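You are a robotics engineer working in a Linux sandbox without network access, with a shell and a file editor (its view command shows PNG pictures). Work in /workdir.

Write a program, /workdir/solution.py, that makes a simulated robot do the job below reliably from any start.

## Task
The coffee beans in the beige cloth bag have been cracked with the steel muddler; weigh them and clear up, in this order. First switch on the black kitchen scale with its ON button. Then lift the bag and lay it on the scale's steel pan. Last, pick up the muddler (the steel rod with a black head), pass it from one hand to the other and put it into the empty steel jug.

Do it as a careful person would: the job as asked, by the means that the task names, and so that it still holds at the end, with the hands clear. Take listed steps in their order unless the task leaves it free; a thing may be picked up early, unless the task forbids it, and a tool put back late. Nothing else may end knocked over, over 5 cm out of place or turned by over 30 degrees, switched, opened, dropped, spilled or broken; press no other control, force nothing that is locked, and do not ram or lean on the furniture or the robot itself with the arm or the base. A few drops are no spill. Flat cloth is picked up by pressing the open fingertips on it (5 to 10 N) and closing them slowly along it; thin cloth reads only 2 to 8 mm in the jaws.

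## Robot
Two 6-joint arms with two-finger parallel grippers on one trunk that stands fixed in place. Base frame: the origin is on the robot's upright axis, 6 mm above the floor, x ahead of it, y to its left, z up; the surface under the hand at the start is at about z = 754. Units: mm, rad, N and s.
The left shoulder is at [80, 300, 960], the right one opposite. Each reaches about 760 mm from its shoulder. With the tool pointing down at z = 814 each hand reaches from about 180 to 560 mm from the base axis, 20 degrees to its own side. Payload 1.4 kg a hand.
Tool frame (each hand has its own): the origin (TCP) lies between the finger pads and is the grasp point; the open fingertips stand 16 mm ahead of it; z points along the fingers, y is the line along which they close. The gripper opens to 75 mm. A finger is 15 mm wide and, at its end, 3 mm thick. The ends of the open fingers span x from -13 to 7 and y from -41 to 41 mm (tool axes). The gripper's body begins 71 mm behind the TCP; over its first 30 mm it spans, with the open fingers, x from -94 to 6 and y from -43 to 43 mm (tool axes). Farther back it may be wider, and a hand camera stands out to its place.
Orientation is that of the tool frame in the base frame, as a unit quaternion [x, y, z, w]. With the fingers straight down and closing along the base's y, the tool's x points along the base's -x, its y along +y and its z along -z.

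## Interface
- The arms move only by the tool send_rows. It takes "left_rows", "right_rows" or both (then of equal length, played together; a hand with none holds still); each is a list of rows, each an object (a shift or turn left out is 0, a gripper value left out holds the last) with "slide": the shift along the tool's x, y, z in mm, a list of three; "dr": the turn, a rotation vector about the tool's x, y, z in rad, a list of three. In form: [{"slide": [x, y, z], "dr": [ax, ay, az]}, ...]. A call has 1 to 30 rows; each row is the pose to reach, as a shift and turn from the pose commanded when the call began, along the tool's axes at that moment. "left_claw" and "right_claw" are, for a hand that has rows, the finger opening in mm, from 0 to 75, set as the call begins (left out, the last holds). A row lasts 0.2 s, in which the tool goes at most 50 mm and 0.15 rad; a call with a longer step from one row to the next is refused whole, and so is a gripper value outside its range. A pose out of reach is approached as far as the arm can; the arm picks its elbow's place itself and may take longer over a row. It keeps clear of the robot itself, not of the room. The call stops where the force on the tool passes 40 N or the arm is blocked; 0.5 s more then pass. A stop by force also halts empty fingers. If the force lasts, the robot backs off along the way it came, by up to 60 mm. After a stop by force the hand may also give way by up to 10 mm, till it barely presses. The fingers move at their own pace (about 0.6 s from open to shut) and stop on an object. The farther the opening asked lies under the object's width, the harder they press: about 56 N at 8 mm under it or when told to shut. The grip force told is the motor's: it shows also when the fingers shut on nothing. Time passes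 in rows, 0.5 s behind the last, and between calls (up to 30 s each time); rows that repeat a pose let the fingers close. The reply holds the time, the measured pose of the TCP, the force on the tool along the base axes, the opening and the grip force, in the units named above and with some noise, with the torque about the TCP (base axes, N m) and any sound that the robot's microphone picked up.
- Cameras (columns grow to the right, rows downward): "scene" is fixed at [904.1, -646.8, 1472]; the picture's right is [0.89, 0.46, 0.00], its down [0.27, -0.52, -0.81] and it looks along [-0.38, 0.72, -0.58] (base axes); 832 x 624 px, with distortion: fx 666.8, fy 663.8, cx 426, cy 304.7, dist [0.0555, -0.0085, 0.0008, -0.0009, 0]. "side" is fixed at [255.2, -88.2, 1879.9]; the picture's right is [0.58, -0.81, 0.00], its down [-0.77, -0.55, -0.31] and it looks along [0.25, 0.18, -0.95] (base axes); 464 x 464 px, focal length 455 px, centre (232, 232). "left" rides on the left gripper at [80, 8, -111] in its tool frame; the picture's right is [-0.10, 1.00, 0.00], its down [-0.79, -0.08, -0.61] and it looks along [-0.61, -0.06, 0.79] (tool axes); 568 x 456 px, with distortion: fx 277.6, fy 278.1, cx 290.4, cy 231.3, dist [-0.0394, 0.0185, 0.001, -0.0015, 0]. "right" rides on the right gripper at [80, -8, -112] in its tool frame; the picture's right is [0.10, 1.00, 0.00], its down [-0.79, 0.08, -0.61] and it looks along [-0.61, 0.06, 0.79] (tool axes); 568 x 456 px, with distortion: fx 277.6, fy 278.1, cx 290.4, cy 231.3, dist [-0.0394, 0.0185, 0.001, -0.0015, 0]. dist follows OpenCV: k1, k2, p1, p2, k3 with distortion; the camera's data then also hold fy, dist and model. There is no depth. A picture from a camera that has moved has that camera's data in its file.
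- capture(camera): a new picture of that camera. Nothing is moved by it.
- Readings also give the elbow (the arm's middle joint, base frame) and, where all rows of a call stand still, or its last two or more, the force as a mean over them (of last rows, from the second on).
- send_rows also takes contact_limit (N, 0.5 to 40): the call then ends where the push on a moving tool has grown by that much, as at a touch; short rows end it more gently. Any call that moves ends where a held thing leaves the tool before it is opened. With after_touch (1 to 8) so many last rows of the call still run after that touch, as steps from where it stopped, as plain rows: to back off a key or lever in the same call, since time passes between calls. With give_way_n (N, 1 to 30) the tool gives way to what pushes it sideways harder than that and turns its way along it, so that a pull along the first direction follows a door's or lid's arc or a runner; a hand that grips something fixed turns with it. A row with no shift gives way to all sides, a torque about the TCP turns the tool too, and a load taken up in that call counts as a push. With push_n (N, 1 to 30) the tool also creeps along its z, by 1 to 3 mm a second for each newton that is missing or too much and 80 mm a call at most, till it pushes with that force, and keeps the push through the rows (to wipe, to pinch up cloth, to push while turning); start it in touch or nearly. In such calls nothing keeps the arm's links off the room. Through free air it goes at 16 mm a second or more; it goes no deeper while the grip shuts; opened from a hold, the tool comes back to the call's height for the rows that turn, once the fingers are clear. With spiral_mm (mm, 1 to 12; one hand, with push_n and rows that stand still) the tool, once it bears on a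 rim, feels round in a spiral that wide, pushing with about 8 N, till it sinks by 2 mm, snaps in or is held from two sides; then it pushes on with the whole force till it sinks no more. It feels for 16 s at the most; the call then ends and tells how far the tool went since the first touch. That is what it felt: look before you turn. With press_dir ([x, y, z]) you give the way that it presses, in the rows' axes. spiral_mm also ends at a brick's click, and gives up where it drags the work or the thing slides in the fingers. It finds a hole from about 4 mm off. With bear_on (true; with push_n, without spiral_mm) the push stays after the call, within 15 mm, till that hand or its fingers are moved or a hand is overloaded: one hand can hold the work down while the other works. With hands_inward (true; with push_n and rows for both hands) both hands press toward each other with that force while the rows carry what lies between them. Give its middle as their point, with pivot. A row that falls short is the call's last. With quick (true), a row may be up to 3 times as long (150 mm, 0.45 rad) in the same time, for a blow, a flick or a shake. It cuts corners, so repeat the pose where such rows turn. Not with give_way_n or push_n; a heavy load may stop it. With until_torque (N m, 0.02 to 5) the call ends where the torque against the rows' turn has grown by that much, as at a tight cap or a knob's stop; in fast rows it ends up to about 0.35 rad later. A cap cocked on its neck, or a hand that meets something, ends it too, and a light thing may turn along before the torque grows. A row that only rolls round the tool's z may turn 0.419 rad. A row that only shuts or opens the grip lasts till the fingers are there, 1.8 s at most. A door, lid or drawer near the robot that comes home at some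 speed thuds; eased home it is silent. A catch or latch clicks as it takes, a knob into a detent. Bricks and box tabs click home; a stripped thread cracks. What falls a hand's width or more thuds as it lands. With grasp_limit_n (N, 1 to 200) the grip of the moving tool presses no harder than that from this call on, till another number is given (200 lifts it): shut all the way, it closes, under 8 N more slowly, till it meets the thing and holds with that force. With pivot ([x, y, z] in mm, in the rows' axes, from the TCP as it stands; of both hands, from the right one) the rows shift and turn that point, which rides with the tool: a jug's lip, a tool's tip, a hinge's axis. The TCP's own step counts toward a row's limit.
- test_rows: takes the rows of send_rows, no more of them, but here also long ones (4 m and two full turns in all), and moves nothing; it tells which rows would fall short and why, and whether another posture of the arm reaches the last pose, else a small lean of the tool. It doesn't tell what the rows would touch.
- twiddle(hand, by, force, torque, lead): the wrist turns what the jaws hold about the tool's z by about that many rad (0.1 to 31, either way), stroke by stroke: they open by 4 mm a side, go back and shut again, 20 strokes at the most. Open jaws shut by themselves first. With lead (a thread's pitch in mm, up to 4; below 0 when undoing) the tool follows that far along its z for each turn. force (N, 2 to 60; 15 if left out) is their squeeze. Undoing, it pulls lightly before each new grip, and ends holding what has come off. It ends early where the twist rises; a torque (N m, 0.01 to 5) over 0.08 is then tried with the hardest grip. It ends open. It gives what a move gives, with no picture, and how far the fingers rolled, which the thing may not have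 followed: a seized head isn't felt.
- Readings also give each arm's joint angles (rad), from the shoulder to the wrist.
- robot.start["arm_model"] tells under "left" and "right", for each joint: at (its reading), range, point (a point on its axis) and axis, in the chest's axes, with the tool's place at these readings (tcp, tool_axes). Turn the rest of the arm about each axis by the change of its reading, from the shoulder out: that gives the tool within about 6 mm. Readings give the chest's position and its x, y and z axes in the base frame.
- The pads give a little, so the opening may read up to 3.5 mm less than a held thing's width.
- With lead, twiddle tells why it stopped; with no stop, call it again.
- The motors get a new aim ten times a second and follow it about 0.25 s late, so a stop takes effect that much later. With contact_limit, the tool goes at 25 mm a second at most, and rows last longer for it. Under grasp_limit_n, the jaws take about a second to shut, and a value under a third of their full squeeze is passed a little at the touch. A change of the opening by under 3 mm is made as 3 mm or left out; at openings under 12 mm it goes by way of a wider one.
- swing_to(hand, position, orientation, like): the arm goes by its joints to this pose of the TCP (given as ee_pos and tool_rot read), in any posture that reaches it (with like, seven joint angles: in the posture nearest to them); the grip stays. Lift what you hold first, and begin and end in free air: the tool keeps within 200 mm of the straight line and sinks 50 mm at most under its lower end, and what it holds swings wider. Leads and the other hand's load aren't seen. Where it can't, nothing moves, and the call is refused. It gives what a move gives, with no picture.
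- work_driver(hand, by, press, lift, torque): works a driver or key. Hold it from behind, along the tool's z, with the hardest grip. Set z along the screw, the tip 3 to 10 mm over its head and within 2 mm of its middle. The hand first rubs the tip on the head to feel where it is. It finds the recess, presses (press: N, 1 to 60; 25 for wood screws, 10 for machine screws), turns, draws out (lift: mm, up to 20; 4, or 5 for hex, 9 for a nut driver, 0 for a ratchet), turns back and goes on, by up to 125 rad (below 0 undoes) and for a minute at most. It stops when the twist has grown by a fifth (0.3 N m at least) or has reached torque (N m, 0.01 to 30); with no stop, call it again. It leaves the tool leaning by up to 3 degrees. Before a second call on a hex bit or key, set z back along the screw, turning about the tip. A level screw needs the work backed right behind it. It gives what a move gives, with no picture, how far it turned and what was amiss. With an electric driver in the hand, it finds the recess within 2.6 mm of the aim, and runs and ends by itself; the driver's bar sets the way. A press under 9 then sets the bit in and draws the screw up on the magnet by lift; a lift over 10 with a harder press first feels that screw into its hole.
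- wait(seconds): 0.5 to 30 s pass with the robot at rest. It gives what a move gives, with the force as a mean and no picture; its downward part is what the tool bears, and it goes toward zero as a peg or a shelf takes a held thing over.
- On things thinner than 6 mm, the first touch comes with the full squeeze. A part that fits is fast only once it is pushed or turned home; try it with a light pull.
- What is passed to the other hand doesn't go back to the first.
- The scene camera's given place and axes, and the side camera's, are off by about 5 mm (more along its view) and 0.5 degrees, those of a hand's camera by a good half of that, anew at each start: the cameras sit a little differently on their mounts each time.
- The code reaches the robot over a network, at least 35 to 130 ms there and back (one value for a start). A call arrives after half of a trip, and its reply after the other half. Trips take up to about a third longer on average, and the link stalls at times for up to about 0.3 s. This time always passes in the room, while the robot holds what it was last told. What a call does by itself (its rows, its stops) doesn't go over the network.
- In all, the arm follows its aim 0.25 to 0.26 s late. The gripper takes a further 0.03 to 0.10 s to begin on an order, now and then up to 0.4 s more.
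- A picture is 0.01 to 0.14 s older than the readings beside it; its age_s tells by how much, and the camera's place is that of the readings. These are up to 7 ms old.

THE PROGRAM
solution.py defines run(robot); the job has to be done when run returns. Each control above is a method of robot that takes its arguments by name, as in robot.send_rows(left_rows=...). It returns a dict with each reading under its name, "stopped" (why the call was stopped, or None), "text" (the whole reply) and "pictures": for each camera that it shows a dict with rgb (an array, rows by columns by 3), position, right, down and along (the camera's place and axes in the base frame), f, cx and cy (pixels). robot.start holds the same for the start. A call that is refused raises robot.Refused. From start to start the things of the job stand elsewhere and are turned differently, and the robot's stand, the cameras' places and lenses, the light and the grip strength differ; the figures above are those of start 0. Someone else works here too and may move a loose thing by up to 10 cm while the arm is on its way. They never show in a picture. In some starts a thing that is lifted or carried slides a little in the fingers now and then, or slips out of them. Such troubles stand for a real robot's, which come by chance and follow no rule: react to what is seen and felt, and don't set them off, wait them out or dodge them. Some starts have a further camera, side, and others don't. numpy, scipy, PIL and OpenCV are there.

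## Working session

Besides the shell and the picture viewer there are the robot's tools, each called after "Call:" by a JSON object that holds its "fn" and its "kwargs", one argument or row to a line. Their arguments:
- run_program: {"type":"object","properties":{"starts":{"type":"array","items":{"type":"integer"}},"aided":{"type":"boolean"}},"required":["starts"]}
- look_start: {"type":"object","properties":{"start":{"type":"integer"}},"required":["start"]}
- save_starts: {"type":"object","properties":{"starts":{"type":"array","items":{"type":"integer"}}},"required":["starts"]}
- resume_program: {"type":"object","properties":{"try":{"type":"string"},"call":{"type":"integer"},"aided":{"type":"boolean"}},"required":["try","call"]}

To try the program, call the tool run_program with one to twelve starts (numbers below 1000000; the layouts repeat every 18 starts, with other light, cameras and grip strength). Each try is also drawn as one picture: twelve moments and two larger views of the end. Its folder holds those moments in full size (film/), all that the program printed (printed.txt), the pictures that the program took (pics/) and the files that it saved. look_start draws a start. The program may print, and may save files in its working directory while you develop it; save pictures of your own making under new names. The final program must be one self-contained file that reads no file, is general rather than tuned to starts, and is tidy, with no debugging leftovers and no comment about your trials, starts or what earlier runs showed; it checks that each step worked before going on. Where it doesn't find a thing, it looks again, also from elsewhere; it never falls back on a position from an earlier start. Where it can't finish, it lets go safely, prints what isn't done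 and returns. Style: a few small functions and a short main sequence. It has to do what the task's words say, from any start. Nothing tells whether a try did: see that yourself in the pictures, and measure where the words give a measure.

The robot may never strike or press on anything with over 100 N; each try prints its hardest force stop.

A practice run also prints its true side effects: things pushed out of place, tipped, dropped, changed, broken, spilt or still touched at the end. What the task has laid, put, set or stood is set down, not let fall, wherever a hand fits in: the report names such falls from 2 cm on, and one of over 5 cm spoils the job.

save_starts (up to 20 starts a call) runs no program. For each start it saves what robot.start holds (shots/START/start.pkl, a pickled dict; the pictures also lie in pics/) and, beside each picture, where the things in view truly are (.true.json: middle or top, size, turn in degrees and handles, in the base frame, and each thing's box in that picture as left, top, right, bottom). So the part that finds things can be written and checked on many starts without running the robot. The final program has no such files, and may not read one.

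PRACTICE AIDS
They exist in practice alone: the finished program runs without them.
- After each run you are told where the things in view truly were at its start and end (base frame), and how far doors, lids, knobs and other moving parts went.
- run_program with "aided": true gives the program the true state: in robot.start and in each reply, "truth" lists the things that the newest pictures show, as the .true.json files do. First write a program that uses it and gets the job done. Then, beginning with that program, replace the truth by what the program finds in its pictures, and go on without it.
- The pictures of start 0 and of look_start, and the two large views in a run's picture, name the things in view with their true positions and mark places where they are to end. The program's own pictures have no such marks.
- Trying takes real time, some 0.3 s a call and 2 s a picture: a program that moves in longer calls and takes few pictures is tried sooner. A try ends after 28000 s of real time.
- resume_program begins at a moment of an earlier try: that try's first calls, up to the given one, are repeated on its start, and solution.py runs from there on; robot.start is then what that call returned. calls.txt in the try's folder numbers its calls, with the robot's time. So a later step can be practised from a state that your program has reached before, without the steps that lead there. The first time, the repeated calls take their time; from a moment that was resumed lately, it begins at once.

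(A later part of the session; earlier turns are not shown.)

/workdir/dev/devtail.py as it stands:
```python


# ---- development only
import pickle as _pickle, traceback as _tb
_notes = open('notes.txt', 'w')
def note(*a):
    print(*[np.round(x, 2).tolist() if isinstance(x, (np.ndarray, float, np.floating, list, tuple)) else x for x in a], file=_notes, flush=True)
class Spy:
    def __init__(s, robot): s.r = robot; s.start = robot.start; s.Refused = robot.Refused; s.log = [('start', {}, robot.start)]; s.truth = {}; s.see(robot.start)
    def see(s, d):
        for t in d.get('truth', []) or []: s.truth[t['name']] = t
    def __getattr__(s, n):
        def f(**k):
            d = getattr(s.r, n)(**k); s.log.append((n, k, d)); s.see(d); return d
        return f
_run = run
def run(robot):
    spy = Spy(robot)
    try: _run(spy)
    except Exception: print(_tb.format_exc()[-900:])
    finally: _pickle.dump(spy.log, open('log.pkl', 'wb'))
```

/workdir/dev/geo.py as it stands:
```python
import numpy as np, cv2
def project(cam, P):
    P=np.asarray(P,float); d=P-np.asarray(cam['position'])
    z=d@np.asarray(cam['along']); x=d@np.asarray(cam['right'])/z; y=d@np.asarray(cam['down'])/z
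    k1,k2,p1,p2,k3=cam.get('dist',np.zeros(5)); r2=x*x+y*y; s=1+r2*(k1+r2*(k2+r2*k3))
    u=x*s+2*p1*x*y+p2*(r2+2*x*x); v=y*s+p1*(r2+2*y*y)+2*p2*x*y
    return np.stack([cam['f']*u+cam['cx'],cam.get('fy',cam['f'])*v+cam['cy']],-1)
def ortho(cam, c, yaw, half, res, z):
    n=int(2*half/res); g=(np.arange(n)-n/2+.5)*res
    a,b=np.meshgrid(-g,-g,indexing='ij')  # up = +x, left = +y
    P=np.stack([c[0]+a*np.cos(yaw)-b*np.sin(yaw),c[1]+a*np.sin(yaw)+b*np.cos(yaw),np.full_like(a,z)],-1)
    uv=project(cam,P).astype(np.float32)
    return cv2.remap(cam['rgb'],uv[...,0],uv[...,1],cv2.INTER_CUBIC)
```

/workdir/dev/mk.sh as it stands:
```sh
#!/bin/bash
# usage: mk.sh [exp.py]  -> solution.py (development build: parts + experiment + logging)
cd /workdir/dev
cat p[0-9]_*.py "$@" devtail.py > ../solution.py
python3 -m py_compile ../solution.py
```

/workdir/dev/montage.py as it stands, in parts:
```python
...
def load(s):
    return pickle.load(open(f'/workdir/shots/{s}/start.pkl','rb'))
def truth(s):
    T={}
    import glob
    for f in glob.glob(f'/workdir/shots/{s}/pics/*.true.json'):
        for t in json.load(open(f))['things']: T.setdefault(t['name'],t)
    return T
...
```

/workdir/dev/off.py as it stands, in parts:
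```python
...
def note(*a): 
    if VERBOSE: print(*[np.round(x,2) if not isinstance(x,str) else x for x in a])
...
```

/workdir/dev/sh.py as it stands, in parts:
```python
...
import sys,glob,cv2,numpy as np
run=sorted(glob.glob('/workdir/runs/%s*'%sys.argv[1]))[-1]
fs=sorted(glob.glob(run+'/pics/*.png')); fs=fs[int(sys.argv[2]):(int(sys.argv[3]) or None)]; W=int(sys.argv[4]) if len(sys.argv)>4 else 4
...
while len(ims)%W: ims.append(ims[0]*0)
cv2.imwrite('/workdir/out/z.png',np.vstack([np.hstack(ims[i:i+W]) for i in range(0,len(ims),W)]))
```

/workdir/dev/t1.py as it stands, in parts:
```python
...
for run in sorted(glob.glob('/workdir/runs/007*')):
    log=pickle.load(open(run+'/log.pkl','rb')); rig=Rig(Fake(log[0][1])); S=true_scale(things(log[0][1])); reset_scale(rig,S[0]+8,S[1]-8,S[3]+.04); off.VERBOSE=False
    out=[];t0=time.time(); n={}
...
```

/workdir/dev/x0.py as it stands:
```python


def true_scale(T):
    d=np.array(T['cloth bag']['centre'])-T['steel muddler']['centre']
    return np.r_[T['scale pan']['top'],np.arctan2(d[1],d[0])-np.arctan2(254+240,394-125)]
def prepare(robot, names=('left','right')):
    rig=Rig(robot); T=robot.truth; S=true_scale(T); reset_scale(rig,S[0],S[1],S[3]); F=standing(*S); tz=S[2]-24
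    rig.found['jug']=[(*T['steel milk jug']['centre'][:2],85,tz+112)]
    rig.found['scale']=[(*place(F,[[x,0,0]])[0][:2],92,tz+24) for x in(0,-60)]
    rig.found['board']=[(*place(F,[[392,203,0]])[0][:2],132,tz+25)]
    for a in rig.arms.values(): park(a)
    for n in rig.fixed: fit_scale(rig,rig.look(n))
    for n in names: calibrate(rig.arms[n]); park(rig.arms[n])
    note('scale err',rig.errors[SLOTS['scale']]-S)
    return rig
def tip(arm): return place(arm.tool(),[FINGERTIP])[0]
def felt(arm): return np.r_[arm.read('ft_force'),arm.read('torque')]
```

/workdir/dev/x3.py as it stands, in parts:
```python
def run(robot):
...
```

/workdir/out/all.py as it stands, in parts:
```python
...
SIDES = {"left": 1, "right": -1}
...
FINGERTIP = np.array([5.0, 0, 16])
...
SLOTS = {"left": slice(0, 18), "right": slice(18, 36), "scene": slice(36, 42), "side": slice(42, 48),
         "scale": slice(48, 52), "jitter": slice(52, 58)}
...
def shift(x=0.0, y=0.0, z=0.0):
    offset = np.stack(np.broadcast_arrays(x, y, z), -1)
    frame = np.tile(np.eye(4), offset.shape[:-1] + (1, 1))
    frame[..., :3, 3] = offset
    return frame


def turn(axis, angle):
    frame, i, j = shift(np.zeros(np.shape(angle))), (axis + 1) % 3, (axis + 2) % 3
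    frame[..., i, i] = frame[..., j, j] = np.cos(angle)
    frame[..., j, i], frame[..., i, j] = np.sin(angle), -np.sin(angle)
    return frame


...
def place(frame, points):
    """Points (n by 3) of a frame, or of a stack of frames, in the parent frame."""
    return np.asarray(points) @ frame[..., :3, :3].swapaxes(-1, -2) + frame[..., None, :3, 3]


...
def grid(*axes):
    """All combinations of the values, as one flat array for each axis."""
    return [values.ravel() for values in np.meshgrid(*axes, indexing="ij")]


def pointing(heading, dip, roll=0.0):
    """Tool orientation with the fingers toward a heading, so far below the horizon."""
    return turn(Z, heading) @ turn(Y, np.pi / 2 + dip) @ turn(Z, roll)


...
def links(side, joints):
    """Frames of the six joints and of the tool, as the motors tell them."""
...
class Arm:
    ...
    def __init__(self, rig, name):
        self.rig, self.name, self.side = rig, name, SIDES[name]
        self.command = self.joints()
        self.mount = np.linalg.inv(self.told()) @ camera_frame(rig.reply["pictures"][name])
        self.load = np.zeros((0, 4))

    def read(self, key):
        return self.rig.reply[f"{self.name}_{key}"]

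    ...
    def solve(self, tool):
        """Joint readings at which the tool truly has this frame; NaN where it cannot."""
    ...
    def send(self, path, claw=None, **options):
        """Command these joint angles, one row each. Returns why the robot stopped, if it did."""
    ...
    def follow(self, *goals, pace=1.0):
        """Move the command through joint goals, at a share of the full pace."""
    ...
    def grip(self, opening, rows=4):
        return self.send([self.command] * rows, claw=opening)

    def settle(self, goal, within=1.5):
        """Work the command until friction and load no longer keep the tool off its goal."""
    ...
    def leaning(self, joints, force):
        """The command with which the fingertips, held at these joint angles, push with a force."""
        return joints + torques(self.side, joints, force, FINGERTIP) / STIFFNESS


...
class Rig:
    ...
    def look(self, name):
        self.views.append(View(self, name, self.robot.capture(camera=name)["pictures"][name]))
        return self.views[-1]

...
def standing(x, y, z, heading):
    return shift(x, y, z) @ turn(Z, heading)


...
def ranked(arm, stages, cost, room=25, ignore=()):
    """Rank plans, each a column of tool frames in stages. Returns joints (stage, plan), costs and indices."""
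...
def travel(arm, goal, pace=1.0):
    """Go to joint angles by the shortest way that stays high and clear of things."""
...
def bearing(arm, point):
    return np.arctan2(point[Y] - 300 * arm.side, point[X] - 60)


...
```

```bash
cd /workdir/dev; for s in 7 2 15; do echo "== $s"; grep -v 'travel\|fit' ../runs/010_start$s/notes.txt | cut -c1-420; done; cat > sh2.py <<'E'
"""sh2.py last_n W run... -> last pictures of runs, fixed-camera ones cropped round the bag/thing"""
import sys,pickle,glob,numpy as np,cv2
from geo import project
n=int(sys.argv[1]); W=int(sys.argv[2]); thing=sys.argv[3]; ims=[]; w=1600//W; h=w*4//5
for r in sys.argv[4:]:
    log=pickle.load(open(sorted(glob.glob('/workdir/runs/%s'%r))[-1]+'/log.pkl','rb')); row=[]; c=None
    for i,(k,a,d) in enumerate(log):
        for t in d.get('truth',[]):
            if thing in t['name']: c=t['centre']
        if k!='capture': continue
        p=d['pictures'][a['camera']]; im=p['rgb']
        if a['camera'] in('scene','side') and c is not None:
            u,v=project(p,c); z=(c-p['position'])@p['along']; s=w/(480*p['f']/z); im=cv2.warpAffine(im,np.float32([[s,0,w/2-s*u],[0,s,h/2-s*v]]),(w,h),flags=cv2.INTER_CUBIC)
        im=cv2.resize(im,(w,h),interpolation=cv2.INTER_AREA); cv2.putText(im,r[-7:]+' %d'%i,(5,16),0,.5,(255,0,0),2); row.append(im)
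    row=row[-n:]
    while len(row)%W: row.append(row[0]*0)
    ims+=row
cv2.imwrite('/workdir/out/z.png',np.vstack([np.hstack(ims[i:i+W]) for i in range(0,len(ims),W)])[...,::-1])
E
python3 sh2.py 12 6 'cloth bag' 010_start7 010_start2 010_start15
```

```text
== 7
scale err [1.11, -1.23, -1.23, 0.0]
grasp 18.0 0.0 28.0 2.38 [[-0.17, 1.39, 0.31, 0.31, -0.01, 0.04], [-0.17, 1.35, 0.23, 0.43, -0.01, 0.04], [-0.17, 1.42, 0.32, 0.27, -0.01, 0.04]]
up [[-0.17, 1.17, 0.43, 0.41, -0.01, 0.04], [-0.17, 0.97, 0.57, 0.46, -0.01, 0.04]]
above [-25.1, 11.92, 10.38]
pressed [-27.88, 12.76, -6.92] [-6.0, 2.2, 7.6, -0.12, -0.08, -0.02]
close 55 [-21.36, 11.9, 1.9] 53.6 0.1 stopped in row 1 (left hand): the held thing left the tool; the commanded pose is now the measured one
close 35 [-26.69, 12.12, -7.79] 35.3 4.8 None
close 15 [-23.29, 11.11, 3.34] 16.0 7.1 stopped in row 2 (left hand): the held thing left the tool; the commanded pose is now the measured one
close 0 [-27.74, 11.3, -5.21] 7.6 41.9 None
closed [-27.74, 11.4, -5.31] 7.6 [815.0, 202.0, 792.0]
lifted [-69.13, 16.11, 119.88] 7.2 None
{'name': 'cloth bag', 'centre': [775.0, 208.0, 905.0], 'corners': [[838.0, 130.0, 907.0], [797.0, 310.0, 890.0], [695.0, 305.0, 891.0], [730.0, 130.0, 921.0]], 'top_z': 929.0}
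lay 0.12 0.0 0.05
down [-1.38, -0.95, 4.61] [1.2, 0.2, 3.3, 0.04, 0.11, -0.03]
end [[6.4, 7.67, 10.23], [66.7, 95.85, -8.77], [-30.68, 128.48, -9.77], [-63.34, -59.09, 21.23], [36.83, -88.53, 13.23]] 33.23
== 2
scale err [-0.98, 0.22, -2.73, 0.0]
grasp 3.0 0.0 56.0 0.12 [[-0.17, 1.04, 0.7, 0.73, 0.02, 0.01], [-0.17, 1.02, 0.59, 0.86, 0.02, 0.01], [-0.17, 1.06, 0.73, 0.67, 0.02, 0.01]]
up [[-0.17, 0.92, 0.61, 0.94, 0.02, 0.01], [-0.17, 0.8, 0.58, 1.08, 0.02, 0.01]]
above [-10.25, 8.97, 10.05]
pressed [-10.11, 7.16, -5.41] [-3.3, 1.0, 6.7, -0.09, 0.06, -0.04]
close 55 [-4.19, 8.96, 1.02] 56.0 0.6 stopped in row 1 (right hand): the held thing left the tool; the commanded pose is now the measured one
close 35 [-8.06, 6.94, -4.61] 36.1 10.0 None
close 15 [1.94, 9.3, 5.89] 16.4 7.9 stopped in row 2 (right hand): the held thing left the tool; the commanded pose is now the measured one
close 0 [-2.82, 6.18, -0.59] 0.6 49.9 None
closed [-2.82, 6.18, -0.59] 0.6 [696.0, -394.0, 797.0]
lifted [-45.29, -22.21, 124.0] 0.6 None
{'name': 'cloth bag', 'centre': [642.0, -376.0, 909.0], 'corners': [[644.0, -462.0, 921.0], [723.0, -311.0, 898.0], [650.0, -249.0, 905.0], [552.0, -405.0, 919.0]], 'top_z': 933.0}
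lay 1.25 3.0 0.84
down [0.23, 2.54, 8.34] [-1.7, -0.7, 8.6, -0.06, 0.14, -0.02]
end [[-14.79, 13.14, 31.73], [62.39, 62.24, 20.73], [-113.34, 51.33, 42.73], [-116.64, -38.11, 93.73], [56.83, -49.28, 17.73]] 97.73
== 15
scale err [-0.32, -0.22, 0.32, 0.0]
grasp 24.0 0.0 28.0 2.83 [[0.01, 1.39, 0.3, 0.4, 0.03, -0.01], [0.01, 1.36, 0.21, 0.53, 0.03, -0.01], [0.01, 1.42, 0.31, 0.36, 0.03, -0.01]]
up [[0.01, 1.17, 0.42, 0.5, 0.03, -0.01], [0.01, 0.98, 0.56, 0.56, 0.03, -0.01]]
above [-25.71, -6.42, 8.83]
pressed [-28.52, -8.03, -7.5] [1.4, 0.3, 7.3, -0.04, -0.06, -0.02]
close 55 [-26.91, -2.77, -1.92] 55.4 0.3 stopped in row 1 (right hand): the held thing left the tool; the commanded pose is now the measured one
close 35 [-21.95, -2.35, 1.11] 35.1 0.4 stopped in row 1 (right hand): the held thing left the tool; the commanded pose is now the measured one
close 15 [-19.45, -3.55, 3.85] 12.6 8.5 stopped in row 1 (right hand): the held thing left the tool; the commanded pose is now the measured one
close 0 [-24.71, -6.96, -4.08] 0.8 9.7 None
closed [-24.71, -6.96, -4.08] 0.8 [828.0, -287.0, 794.0]
lifted [-38.0, -19.37, 71.38] 0.0 stopped in row 21 (right hand): the held thing left the tool; the commanded pose is now the measured one
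{'name': 'cloth bag', 'centre': [795.0, -280.0, 791.0], 'corners': [[781.0, -384.0, 797.0], [880.0, -210.0, 765.0], [799.0, -147.0, 773.0], [703.0, -317.0, 794.0]], 'top_z': 811.0}
lay 0.75 0.0 0.31
down [-0.07, 0.1, -0.69] [-0.7, -0.9, 3.3, -0.01, 0.1, -0.01]
end [[336.0, 235.57, 8.68], [395.19, 148.92, 14.68], [352.32, 344.47, -17.32], [249.97, 337.08, -9.32], [292.39, 146.51, 11.68]] 28.68
```

View /workdir/out/z.png

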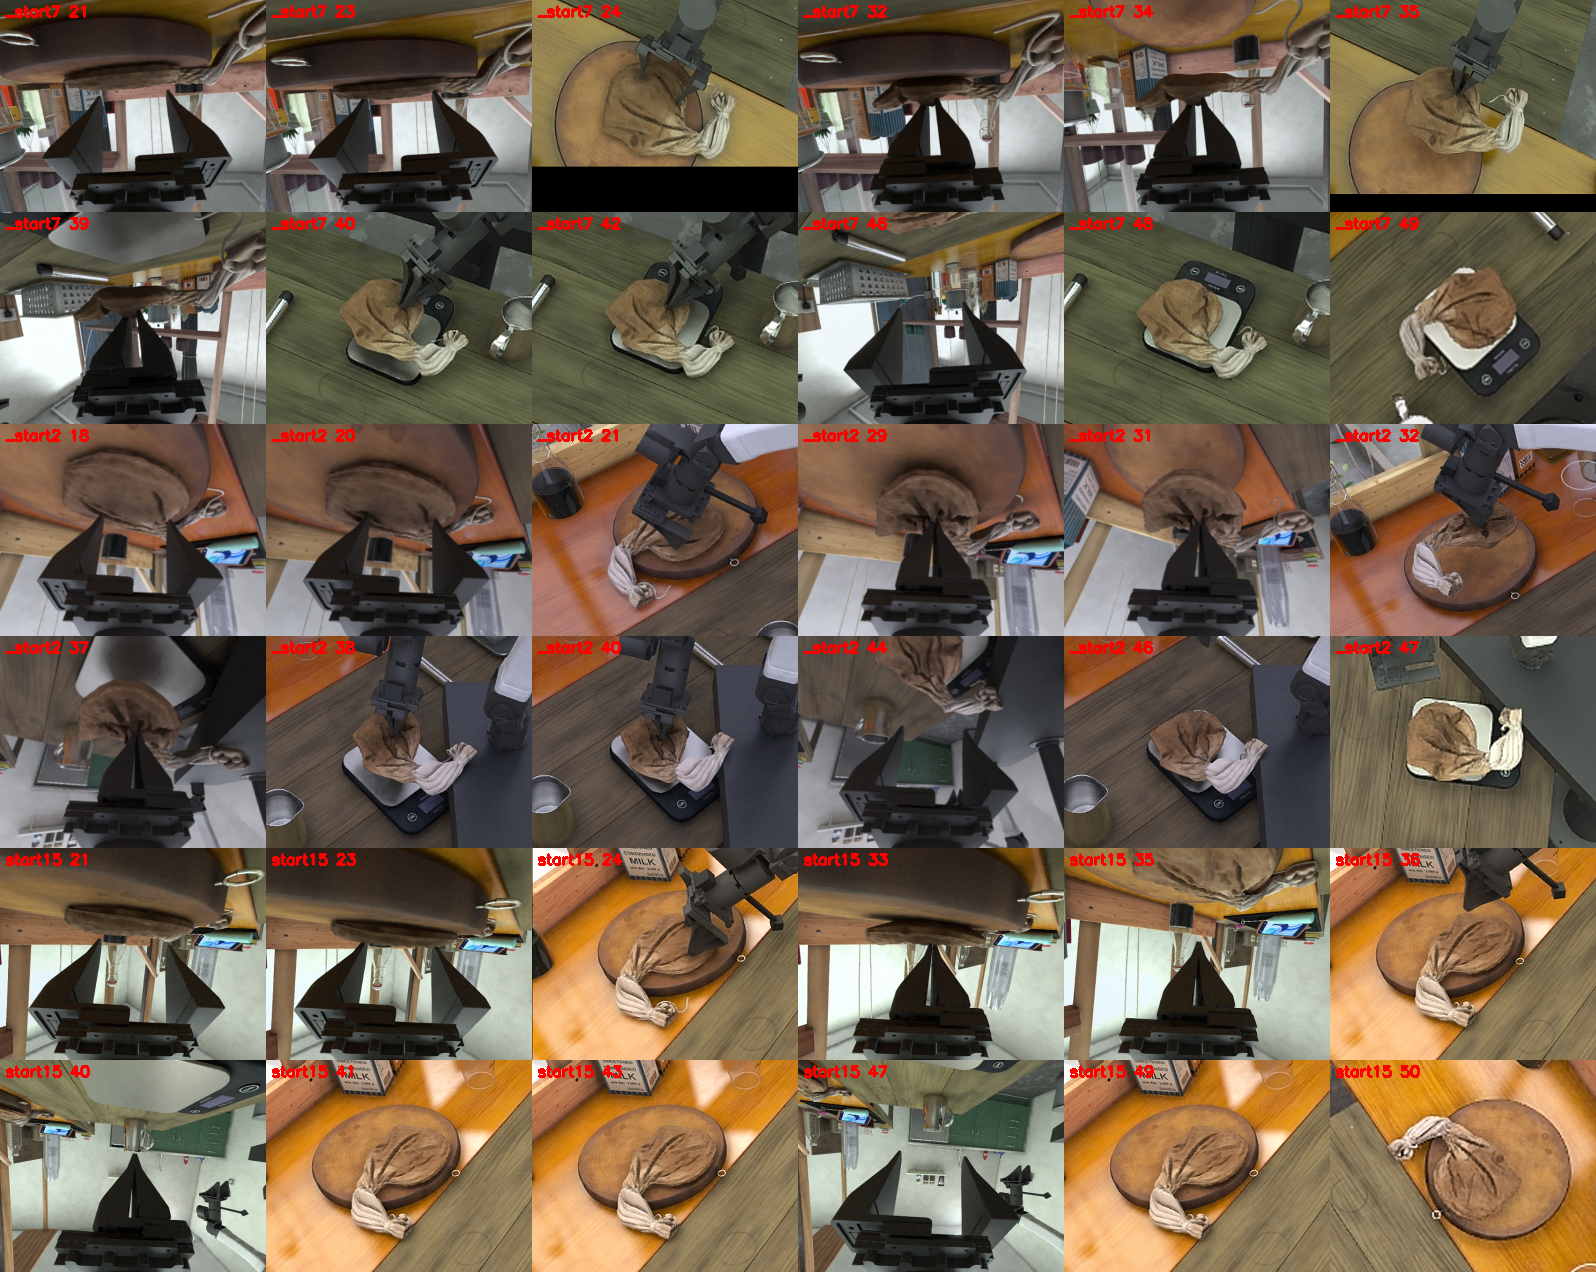

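```bash
cd /workdir/dev; cat > x4.py <<'E'
def run(robot):
    S=true_scale(robot.truth); P=place(standing(*S),[[364,222,24]])[0]; name=min(SIDES,key=lambda n:np.hypot(P[0]-60,P[1]-300*SIDES[n]))
    rig=prepare(robot,[name]); arm=rig.arms[name]; F=standing(*rig.errors[SLOTS['scale']]); B0=F@shift(364,222,24); c0=np.array(robot.truth['cloth bag']['centre'])
    for n,variant in enumerate(VARIANTS):
        B=shift(*(np.array(robot.truth['cloth bag']['centre'])-c0)[:2])@B0
        ideal=place(B,[[-8,10,0]])[0]; az=bearing(arm,ideal)
        back,aside,dip=grid(np.arange(0,60,3.),np.linspace(-.3,.3,5),np.radians(np.arange(26,75,2)))
        T=shift(*ideal)@turn(Z,az)@shift(x=-back)@pointing(aside,dip)@shift(*-FINGERTIP)
        j,c,i=ranked(arm,[shift(z=h)@T for h in(10,50,-8)],(back/25)**2+aside**2+4*(dip-1.1)**2,room=15,ignore=['board'])
        i=i[0]; T=T[i]; note('grasp',variant,back[i],np.degrees(dip[i]))
        up=arm.solve(np.array([shift(z=h)@turn(Z,az)@shift(x=-b)@turn(Z,-az)@T for h,b in((90,15),(150,40))]))
        if n==0: travel(arm,up[1])
        arm.follow(up[0],j[1,0],j[0,0],pace=.5); arm.settle(j[0,0]); loc=lambda:place(np.linalg.inv(B),[tip(arm)])[0]
        press=arm.leaning(arm.solve(shift(z=-5)@T),[0,0,-variant[1]])
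        st=lambda tag,s:note(' ',tag,robot.log[-1][2]['clock'],loc(),arm.read('finger_gap'),arm.read('grip_force'),arm.read('ft_force')[2],(s or '')[:18])
        st('pressed',arm.follow(arm.command+arm.solve(T)-j[0,0],press,pace=.2))
        down=(np.linalg.inv(links(arm.side,arm.command)[-1])[:3,:3]@[0,0,-1]).tolist()
        if variant[0]=='one': st('one',arm.grip(0,1))
        if variant[0]=='steps':
            for w in(55,35,15,0): st(w,arm.grip(w,1))
        if variant[0]=='limit':
            st('limit',arm.send([arm.command],claw=0,grasp_limit_n=7)); st('full',arm.send([arm.command],claw=0,grasp_limit_n=200))
        if variant[0]=='limit60':
            st('limit',arm.send([arm.command],claw=0,grasp_limit_n=60)); st('full',arm.send([arm.command],claw=0,grasp_limit_n=200))
        if variant[0]=='push':
            st('push',arm.send([arm.command]*6,claw=0,push_n=variant[1],press_dir=down)); note(robot.log[-1][2]['text'][:200])
        st('hold',arm.grip(0,2))
        st('lift',arm.follow(j[0,0],j[1,0],*up,pace=.3)); rig.look(name); rig.look('side'); t=robot.truth['cloth bag']; note('  LIFTED',t['centre'][2]-c0[2],np.array(t['corners'])[:,2]-c0[2])
        arm.follow(up[0],j[1,0],j[0,0],pace=.3); arm.grip(75); arm.follow(j[1,0],up[0],pace=.4); rig.look('side')
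VARIANTS=[('one',7),('push',7),('limit',7),('steps',7),('limit60',7)]
E
./mk.sh x0.py x4.py
```

```text
(no output)
```

Call:
{"fn": "run_program", "kwargs": {
  "starts": [15,3],
  "aided": true
}}

```text
start 15: the program ran to its end; ended at 24 s after 13 calls; force stops 0; side effects: none; picture: runs/011_start15/film.png
truly, at the start (base frame, mm): power button middle [340.0, -122.0, 775.0], slid to -0.0 (shut 0.0, open 1.0); cloth bag middle [829.0, -285.0, 789.0]; scale pan top [388.0, -230.0, 782.0], turned -132.0 degrees; steel muddler middle [297.0, -471.0, 771.0], turned -132.0 degrees; steel milk jug middle [541.0, 16.0, 813.0], turned -172.0 degrees; kitchen scale middle [366.0, -210.0, 770.0], turned -132.0 degrees; tare button middle [276.0, -193.0, 775.0], slid to -0.0 (shut 0.0, open 1.0); clear plastic cup middle [615.0, -531.0, 807.0], turned -112.0 degrees; filter plate middle [611.0, -652.0, 880.0], turned -132.0 degrees; coffee drip filter middle [611.0, -652.0, 923.0], turned -132.0 degrees; measuring jug middle [602.0, -635.0, 817.0], turned 118.0 degrees; filter lid middle [611.0, -652.0, 980.0], turned -132.0 degrees; round wooden board middle [808.0, -337.0, 771.0], turned -132.0 degrees
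truly, at the end (base frame, mm): power button middle [340.0, -122.0, 775.0], slid to -0.0 (shut 0.0, open 1.0); cloth bag middle [829.0, -285.0, 789.0]; scale pan top [388.0, -230.0, 782.0], turned -132.0 degrees; steel muddler middle [297.0, -471.0, 771.0], turned -132.0 degrees; steel milk jug middle [541.0, 16.0, 813.0], turned -172.0 degrees; tare button middle [276.0, -193.0, 775.0], slid to -0.0 (shut 0.0, open 1.0); kitchen scale middle [366.0, -210.0, 770.0], turned -132.0 degrees; grey plastic tub middle [191.0, -742.0, 819.0], turned -132.0 degrees; blue-handled spoon middle [319.0, -789.0, 846.0], turned 48.0 degrees; long steel spoon middle [279.0, -803.0, 826.0], turned -132.0 degrees; clear plastic cup middle [615.0, -531.0, 807.0], turned -112.0 degrees; filter lid middle [611.0, -652.0, 980.0], turned -132.0 degrees
truly, parts that move: power button slides from 0 (shut) to 1 (open) mm: -0 at the start, -0 to -0 on the way, -0 at the end; tare button slides from 0 (shut) to 1 (open) mm: -0 at the start, -0 to -0 on the way, -0 at the end
nstance(x, (np.ndarray, float, np.floating, list, tuple)) else x for x in a], file=_notes, flush=True)
            ~~~~~~~~^^^^^^
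    return _wrapfunc(a, 'round', decimals=decimals, out=out)
    return _wrapit(obj, method, *args, **kwds)
    result = getattr(arr, method)(*args, **kwds)
numpy._core._exceptions._UFuncNoLoopError: ufunc 'multiply' did not contain a loop with signature matching types (dtype('<U21'), dtype('float64')) -> None

start 3: the program ran to its end; ended at 32 s after 13 calls; force stops 0; side effects: none; picture: runs/011_start3/film.png
truly, at the start (base frame, mm): power button middle [281.0, 32.0, 777.0], slid to -0.0 (shut 0.0, open 1.0); cloth bag middle [741.0, 264.0, 791.0]; scale pan top [391.0, -10.0, 785.0], turned -87.0 degrees; steel muddler middle [499.0, -245.0, 773.0], turned -87.0 degrees; steel milk jug middle [393.0, 161.0, 816.0], turned 139.0 degrees; tare button middle [286.0, -64.0, 777.0], slid to -0.0 (shut 0.0, open 1.0); drawstring middle [663.0, 328.0, 768.0]; kitchen scale middle [361.0, -12.0, 773.0], turned -87.0 degrees; grey plastic tub middle [617.0, -511.0, 821.0], turned -87.0 degrees; long steel spoon middle [722.0, -491.0, 829.0], turned -87.0 degrees; blue-handled spoon middle [740.0, -453.0, 848.0], turned 93.0 degrees; dish rack middle [662.0, -573.0, 833.0], turned -87.0 degrees; milk frother middle [685.0, 573.0, 783.0], turned -64.0 degrees; round wooden board middle [762.0, 213.0, 773.0], turned -87.0 degrees; steel drain tray middle [664.0, -587.0, 769.0], turned -87.0 degrees; frother button middle [701.0, 575.0, 796.0], slid to -0.0 (shut 0.0, open 1.0)
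truly, at the end (base frame, mm): power button middle [281.0, 32.0, 777.0], slid to -0.0 (shut 0.0, open 1.0); cloth bag middle [741.0, 264.0, 791.0]; scale pan top [391.0, -10.0, 785.0], turned -87.0 degrees; steel muddler middle [499.0, -245.0, 773.0], turned -87.0 degrees; steel milk jug middle [393.0, 161.0, 816.0], turned 139.0 degrees; tall glass middle [292.0, -757.0, 836.0], turned -87.0 degrees; tare button middle [286.0, -64.0, 777.0], slid to -0.0 (shut 0.0, open 1.0); grey plastic tub middle [617.0, -511.0, 821.0], turned -87.0 degrees
truly, parts that move: power button slides from 0 (shut) to 1 (open) mm: -0 at the start, -0 to -0 on the way, -0 at the end; tare button slides from 0 (shut) to 1 (open) mm: -0 at the start, -0 to -0 on the way, -0 at the end; frother button slides from 0 (shut) to 1 (open) mm: -0 at the start, -0 to -0 on the way, -0 at the end
nstance(x, (np.ndarray, float, np.floating, list, tuple)) else x for x in a], file=_notes, flush=True)
            ~~~~~~~~^^^^^^
    return _wrapfunc(a, 'round', decimals=decimals, out=out)
    return _wrapit(obj, method, *args, **kwds)
    result = getattr(arr, method)(*args, **kwds)
numpy._core._exceptions._UFuncNoLoopError: ufunc 'multiply' did not contain a loop with signature matching types (dtype('<U21'), dtype('float64')) -> None
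```

```bash
cd /workdir/dev; for s in 15 3; do echo "== $s"; grep -v 'travel\|fit' ../runs/011_start$s/notes.txt | cut -c1-220; done
```

```text
== 15
scale err [-0.7, -0.49, -0.2, 0.0]
== 3
scale err [2.49, 0.1, -3.5, -0.0]
```

```bash
cd /workdir/dev; sed -i 's/np.floating, list, tuple))/np.floating))/; s/\[-900:\]/[-500:]/' devtail.py; ./mk.sh x0.py x4.py
```

```text
(no output)
```

Call:
{"fn": "run_program", "kwargs": {
  "starts": [15,3],
  "aided": true
}}

```text
start 15: the program ran to its end; ended at 173 s after 95 calls; force stops 0; side effects: none; picture: runs/012_start15/film.png
truly, at the start (base frame, mm): power button middle [340.0, -122.0, 775.0], slid to -0.0 (shut 0.0, open 1.0); cloth bag middle [829.0, -285.0, 789.0]; scale pan top [388.0, -230.0, 782.0], turned -132.0 degrees; steel muddler middle [297.0, -471.0, 771.0], turned -132.0 degrees; steel milk jug middle [541.0, 16.0, 813.0], turned -172.0 degrees; kitchen scale middle [366.0, -210.0, 770.0], turned -132.0 degrees; tare button middle [276.0, -193.0, 775.0], slid to -0.0 (shut 0.0, open 1.0); clear plastic cup middle [615.0, -531.0, 807.0], turned -112.0 degrees; filter plate middle [611.0, -652.0, 880.0], turned -132.0 degrees; coffee drip filter middle [611.0, -652.0, 923.0], turned -132.0 degrees; measuring jug middle [602.0, -635.0, 817.0], turned 118.0 degrees; filter lid middle [611.0, -652.0, 980.0], turned -132.0 degrees; round wooden board middle [808.0, -337.0, 771.0], turned -132.0 degrees
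truly, at the end (base frame, mm): power button middle [340.0, -122.0, 775.0], slid to -0.0 (shut 0.0, open 1.0); cloth bag middle [807.0, -267.0, 793.0]; scale pan top [388.0, -230.0, 782.0], turned -132.0 degrees; steel muddler middle [297.0, -471.0, 771.0], turned -132.0 degrees; steel milk jug middle [541.0, 16.0, 813.0], turned -172.0 degrees; round wooden board middle [808.0, -337.0, 771.0], turned -132.0 degrees; drawstring middle [811.0, -173.0, 764.0]; clear plastic cup middle [615.0, -531.0, 807.0], turned -112.0 degrees; wire clasp middle [1052.0, -345.0, 913.0], turned to -0.0 degrees (shut 0.0, open 100.0); carton cap middle [845.0, -579.0, 937.0], turned -112.0 degrees; condensed milk carton middle [847.0, -580.0, 859.0], turned -112.0 degrees; swing-top bottle middle [1062.0, -354.0, 860.0], turned -132.0 degrees; swing stopper middle [1062.0, -354.0, 968.0], turned to 0.0 degrees (shut 0.0, open 110.0); milk carton middle [812.0, -641.0, 857.0], turned -114.0 degrees; carton cap middle [812.0, -641.0, 953.0], turned -114.0 degrees; milk frother middle [1010.0, -28.0, 781.0], turned -110.0 degrees
truly, parts that move: power button slides from 0 (shut) to 1 (open) mm: -0 at the start, -0 to -0 on the way, -0 at the end; tare button slides from 0 (shut) to 1 (open) mm: -0 at the start, -0 to -0 on the way, -0 at the end; wire clasp turns from 0 (shut) to 100 (open) degrees: -0 at the start, -0 to -0 on the way, -0 at the end; swing stopper turns from 0 (shut) to 110 (open) degrees: 0 at the start, 0 to 0 on the way, 0 at the end; frother button slides from 0 (shut) to 1 (open) mm: -0 at the start, -0 to -0 on the way, -0 at the end

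start 3: the program ran to its end; ended at 167 s after 89 calls; force stops 0; side effects: none; picture: runs/012_start3/film.png
truly, at the start (base frame, mm): power button middle [281.0, 32.0, 777.0], slid to -0.0 (shut 0.0, open 1.0); cloth bag middle [741.0, 264.0, 791.0]; scale pan top [391.0, -10.0, 785.0], turned -87.0 degrees; steel muddler middle [499.0, -245.0, 773.0], turned -87.0 degrees; steel milk jug middle [393.0, 161.0, 816.0], turned 139.0 degrees; tare button middle [286.0, -64.0, 777.0], slid to -0.0 (shut 0.0, open 1.0); drawstring middle [663.0, 328.0, 768.0]; kitchen scale middle [361.0, -12.0, 773.0], turned -87.0 degrees; grey plastic tub middle [617.0, -511.0, 821.0], turned -87.0 degrees; long steel spoon middle [722.0, -491.0, 829.0], turned -87.0 degrees; blue-handled spoon middle [740.0, -453.0, 848.0], turned 93.0 degrees; dish rack middle [662.0, -573.0, 833.0], turned -87.0 degrees; milk frother middle [685.0, 573.0, 783.0], turned -64.0 degrees; round wooden board middle [762.0, 213.0, 773.0], turned -87.0 degrees; steel drain tray middle [664.0, -587.0, 769.0], turned -87.0 degrees; frother button middle [701.0, 575.0, 796.0], slid to -0.0 (shut 0.0, open 1.0)
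truly, at the end (base frame, mm): power button middle [281.0, 32.0, 777.0], slid to -0.0 (shut 0.0, open 1.0); cloth bag middle [707.0, 257.0, 801.0]; scale pan top [391.0, -10.0, 785.0], turned -87.0 degrees; steel muddler middle [499.0, -245.0, 773.0], turned -87.0 degrees; steel milk jug middle [393.0, 161.0, 816.0], turned 139.0 degrees; drawstring middle [633.0, 289.0, 768.0]; round wooden board middle [762.0, 213.0, 773.0], turned -87.0 degrees; wire clasp middle [940.0, 381.0, 915.0], turned to -0.0 degrees (shut 0.0, open 100.0); swing-top bottle middle [953.0, 381.0, 863.0], turned -87.0 degrees; swing stopper middle [953.0, 381.0, 970.0], turned to 0.0 degrees (shut 0.0, open 110.0); clear plastic cup middle [765.0, -61.0, 810.0], turned -67.0 degrees; carton cap middle [961.0, 69.0, 940.0], turned -67.0 degrees; condensed milk carton middle [963.0, 70.0, 862.0], turned -67.0 degrees; milk frother middle [685.0, 573.0, 783.0], turned -64.0 degrees; milk carton middle [982.0, 2.0, 859.0], turned -69.0 degrees; carton cap middle [982.0, 2.0, 955.0], turned -69.0 degrees
truly, parts that move: power button slides from 0 (shut) to 1 (open) mm: -0 at the start, -0 to -0 on the way, -0 at the end; tare button slides from 0 (shut) to 1 (open) mm: -0 at the start, -0 to -0 on the way, -0 at the end; frother button slides from 0 (shut) to 1 (open) mm: -0 at the start, -0 to -0 on the way, -0 at the end; wire clasp turns from 0 (shut) to 100 (open) degrees: -0 at the start, -0 to -0 on the way, -0 at the end; swing stopper turns from 0 (shut) to 110 (open) degrees: 0 at the start, 0 to 0 on the way, 0 at the end; whisk turns from 0 (shut) to 360 (open) degrees: 0.1 at the start, 0.1 to 0.1 on the way, 0.1 at the end
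```

```bash
cd /workdir/dev; for s in 15 3; do echo "== $s"; grep -v 'travel\|fit' ../runs/012_start$s/notes.txt | cut -c1-220; done
```

```text
== 15
scale err [-0.73, -0.71, 0.08, 0.0]
grasp ('one', 7) 24.0 28.0
  pressed 37.7 [-27.93, -8.64, -7.39] 74.8 0.1 8.3 
  one 40.9 [-25.19, -4.93, -1.12] 0.0 48.5 7.2 
  hold 41.8 [-25.25, -4.85, -1.12] 0.0 48.6 6.8 
  lift 47.8 [-57.27, -35.72, 128.05] 0.0 48.6 -0.7 
  LIFTED 124.0 [153.0, 89.0, 97.0, 142.0]
grasp ('push', 7) 18.0 28.0
  pressed 61.7 [-21.06, -2.72, -6.35] 75.0 0.7 6.2 
  push 68.2 [-18.07, -0.69, -3.15] 8.8 26.0 9.4 
clock: 68.2
left_ee_pos: [244.7, 399.6, 996.8]
left_tool_rot: [-0.242, 0.962, 0.028, 0.119]
left_ft_force: [1.9, 0.6, 0.5]
left_mean force: [1.99, 0.45, 0.91]
left_torque: [0.0, -0.05, -0.04]
left_fin
  hold 69.2 [-18.07, -0.69, -3.15] 8.8 25.7 10.5 
  lift 75.1 [-52.22, -32.98, 115.22] 8.0 22.1 -1.0 
  LIFTED 110.0 [135.0, 73.0, 90.0, 135.0]
grasp ('limit', 7) 18.0 28.0
  pressed 92.5 [-20.35, -1.16, -8.33] 75.0 0.1 7.5 
  limit 93.9 [-18.36, -1.68, -8.67] 65.9 4.9 9.0 
  full 95.2 [-18.97, 4.75, -2.8] 23.1 17.8 9.3 
  hold 96.2 [-13.71, 0.14, -3.47] 5.9 27.5 9.7 
  lift 102.2 [-51.6, -33.86, 115.66] 1.9 49.7 -0.8 
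  LIFTED 117.0 [135.0, 92.0, 101.0, 132.0]
grasp ('steps', 7) 12.0 28.0
  pressed 120.9 [-15.7, 4.11, -7.59] 75.0 1.0 8.3 
  55 122.5 [-9.12, 7.16, 2.42] 55.6 0.1 0.8 stopped in row 1 (
  35 123.9 [-10.33, 6.62, 4.51] 35.9 0.0 3.3 
  15 124.9 [-8.55, 5.15, 5.68] 14.5 6.6 0.8 stopped in row 1 (
  0 130.5 [-6.32, 5.76, 8.65] 4.0 18.6 -1.2 
  hold 131.4 [-6.32, 5.76, 8.65] 4.0 18.7 0.3 
  lift 135.6 [-45.69, -29.27, 128.76] 3.6 17.2 -1.3 
  LIFTED 115.0 [139.0, 67.0, 83.0, 148.0]
grasp ('limit60', 7) 9.0 28.0
  pressed 154.6 [-15.8, 0.61, -6.41] 75.0 1.1 7.8 
  limit 157.4 [-11.13, 0.87, -1.82] 1.7 49.8 9.0 
  full 158.1 [-10.92, 0.79, -1.61] 1.7 50.0 8.0 
  hold 159.1 [-10.92, 0.79, -1.61] 1.7 49.4 7.6 
  lift 165.1 [-43.06, -28.92, 128.19] 1.5 49.7 -1.5 
  LIFTED 130.0 [153.0, 105.0, 110.0, 145.0]
== 3
scale err [2.51, -0.12, -3.27, -0.0]
grasp ('one', 7) 3.0 44.0
  pressed 42.4 [-11.92, 11.2, -6.45] 74.7 0.0 6.1 
  one 44.8 [-11.51, 7.15, -4.51] 6.7 36.2 8.4 
  hold 45.8 [-11.3, 7.14, -4.41] 6.7 35.4 6.7 
  lift 51.5 [-54.28, 13.82, 131.88] 6.3 32.8 1.1 
  LIFTED 135.0 [134.0, 121.0, 116.0, 152.0]
grasp ('push', 7) 3.0 46.0
  pressed 66.7 [-11.95, 8.06, -7.25] 74.7 0.3 6.1 
  push 70.3 [-10.37, 6.74, -7.1] 7.0 44.5 9.6 
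clock: 70.3
left_ee_pos: [717.2, 240.8, 824.0]
left_tool_rot: [0.045, 0.913, -0.033, 0.405]
left_ft_force: [0.7, -1.2, 9.6]
left_mean force: [1.18, -0.53, 8.98]
left_torque: [0.05, 0.01, 0.01]
left_fi
  hold 71.3 [-10.37, 6.74, -7.1] 7.0 43.4 8.8 
  lift 77.0 [-54.57, 14.21, 121.43] 7.0 43.3 -2.1 
  LIFTED 129.0 [131.0, 125.0, 94.0, 134.0]
grasp ('limit', 7) 3.0 46.0
  pressed 96.2 [-14.65, 8.83, -9.74] 74.7 0.4 8.9 
  limit 97.4 [-15.03, 9.15, -9.83] 68.5 5.5 10.4 
  full 99.2 [-11.5, 5.52, -8.28] 23.3 34.2 8.7 
  hold 100.4 [-10.54, 4.67, -7.31] 15.5 49.5 8.4 
  lift 106.0 [-53.78, 14.38, 123.77] 14.1 42.2 -0.1 
  LIFTED 126.0 [135.0, 75.0, 74.0, 121.0]
grasp ('steps', 7) 3.0 48.0
  pressed 119.5 [-11.7, 11.67, -8.75] 75.1 0.0 8.0 
  55 120.5 [-11.82, 11.2, -9.67] 55.1 8.6 8.3 
  35 122.3 [-5.05, 5.71, 0.16] 34.4 15.1 1.1 stopped in row 1 (
  15 123.5 [-5.16, 6.21, 0.27] 17.8 36.0 1.5 
  0 124.9 [-5.03, 6.04, 0.07] 14.4 45.6 1.9 
  hold 125.9 [-5.03, 6.04, 0.17] 14.4 45.6 1.5 
  lift 130.1 [-56.13, 16.51, 121.46] 14.4 45.4 -2.7 
  LIFTED 129.0 [133.0, 76.0, 86.0, 119.0]
grasp ('limit60', 7) 3.0 48.0
  pressed 149.2 [-16.82, 11.02, -9.95] 74.7 0.1 8.4 
  limit 151.7 [-17.04, 7.01, -9.23] 14.4 50.6 7.1 
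  full 152.6 [-17.05, 6.96, -8.93] 14.4 50.8 7.8 
  hold 153.6 [-17.05, 6.96, -8.93] 14.4 50.5 6.7 
  lift 159.2 [-56.22, 17.19, 122.48] 14.1 51.1 -3.5 
  LIFTED 132.0 [141.0, 72.0, 77.0, 131.0]
```

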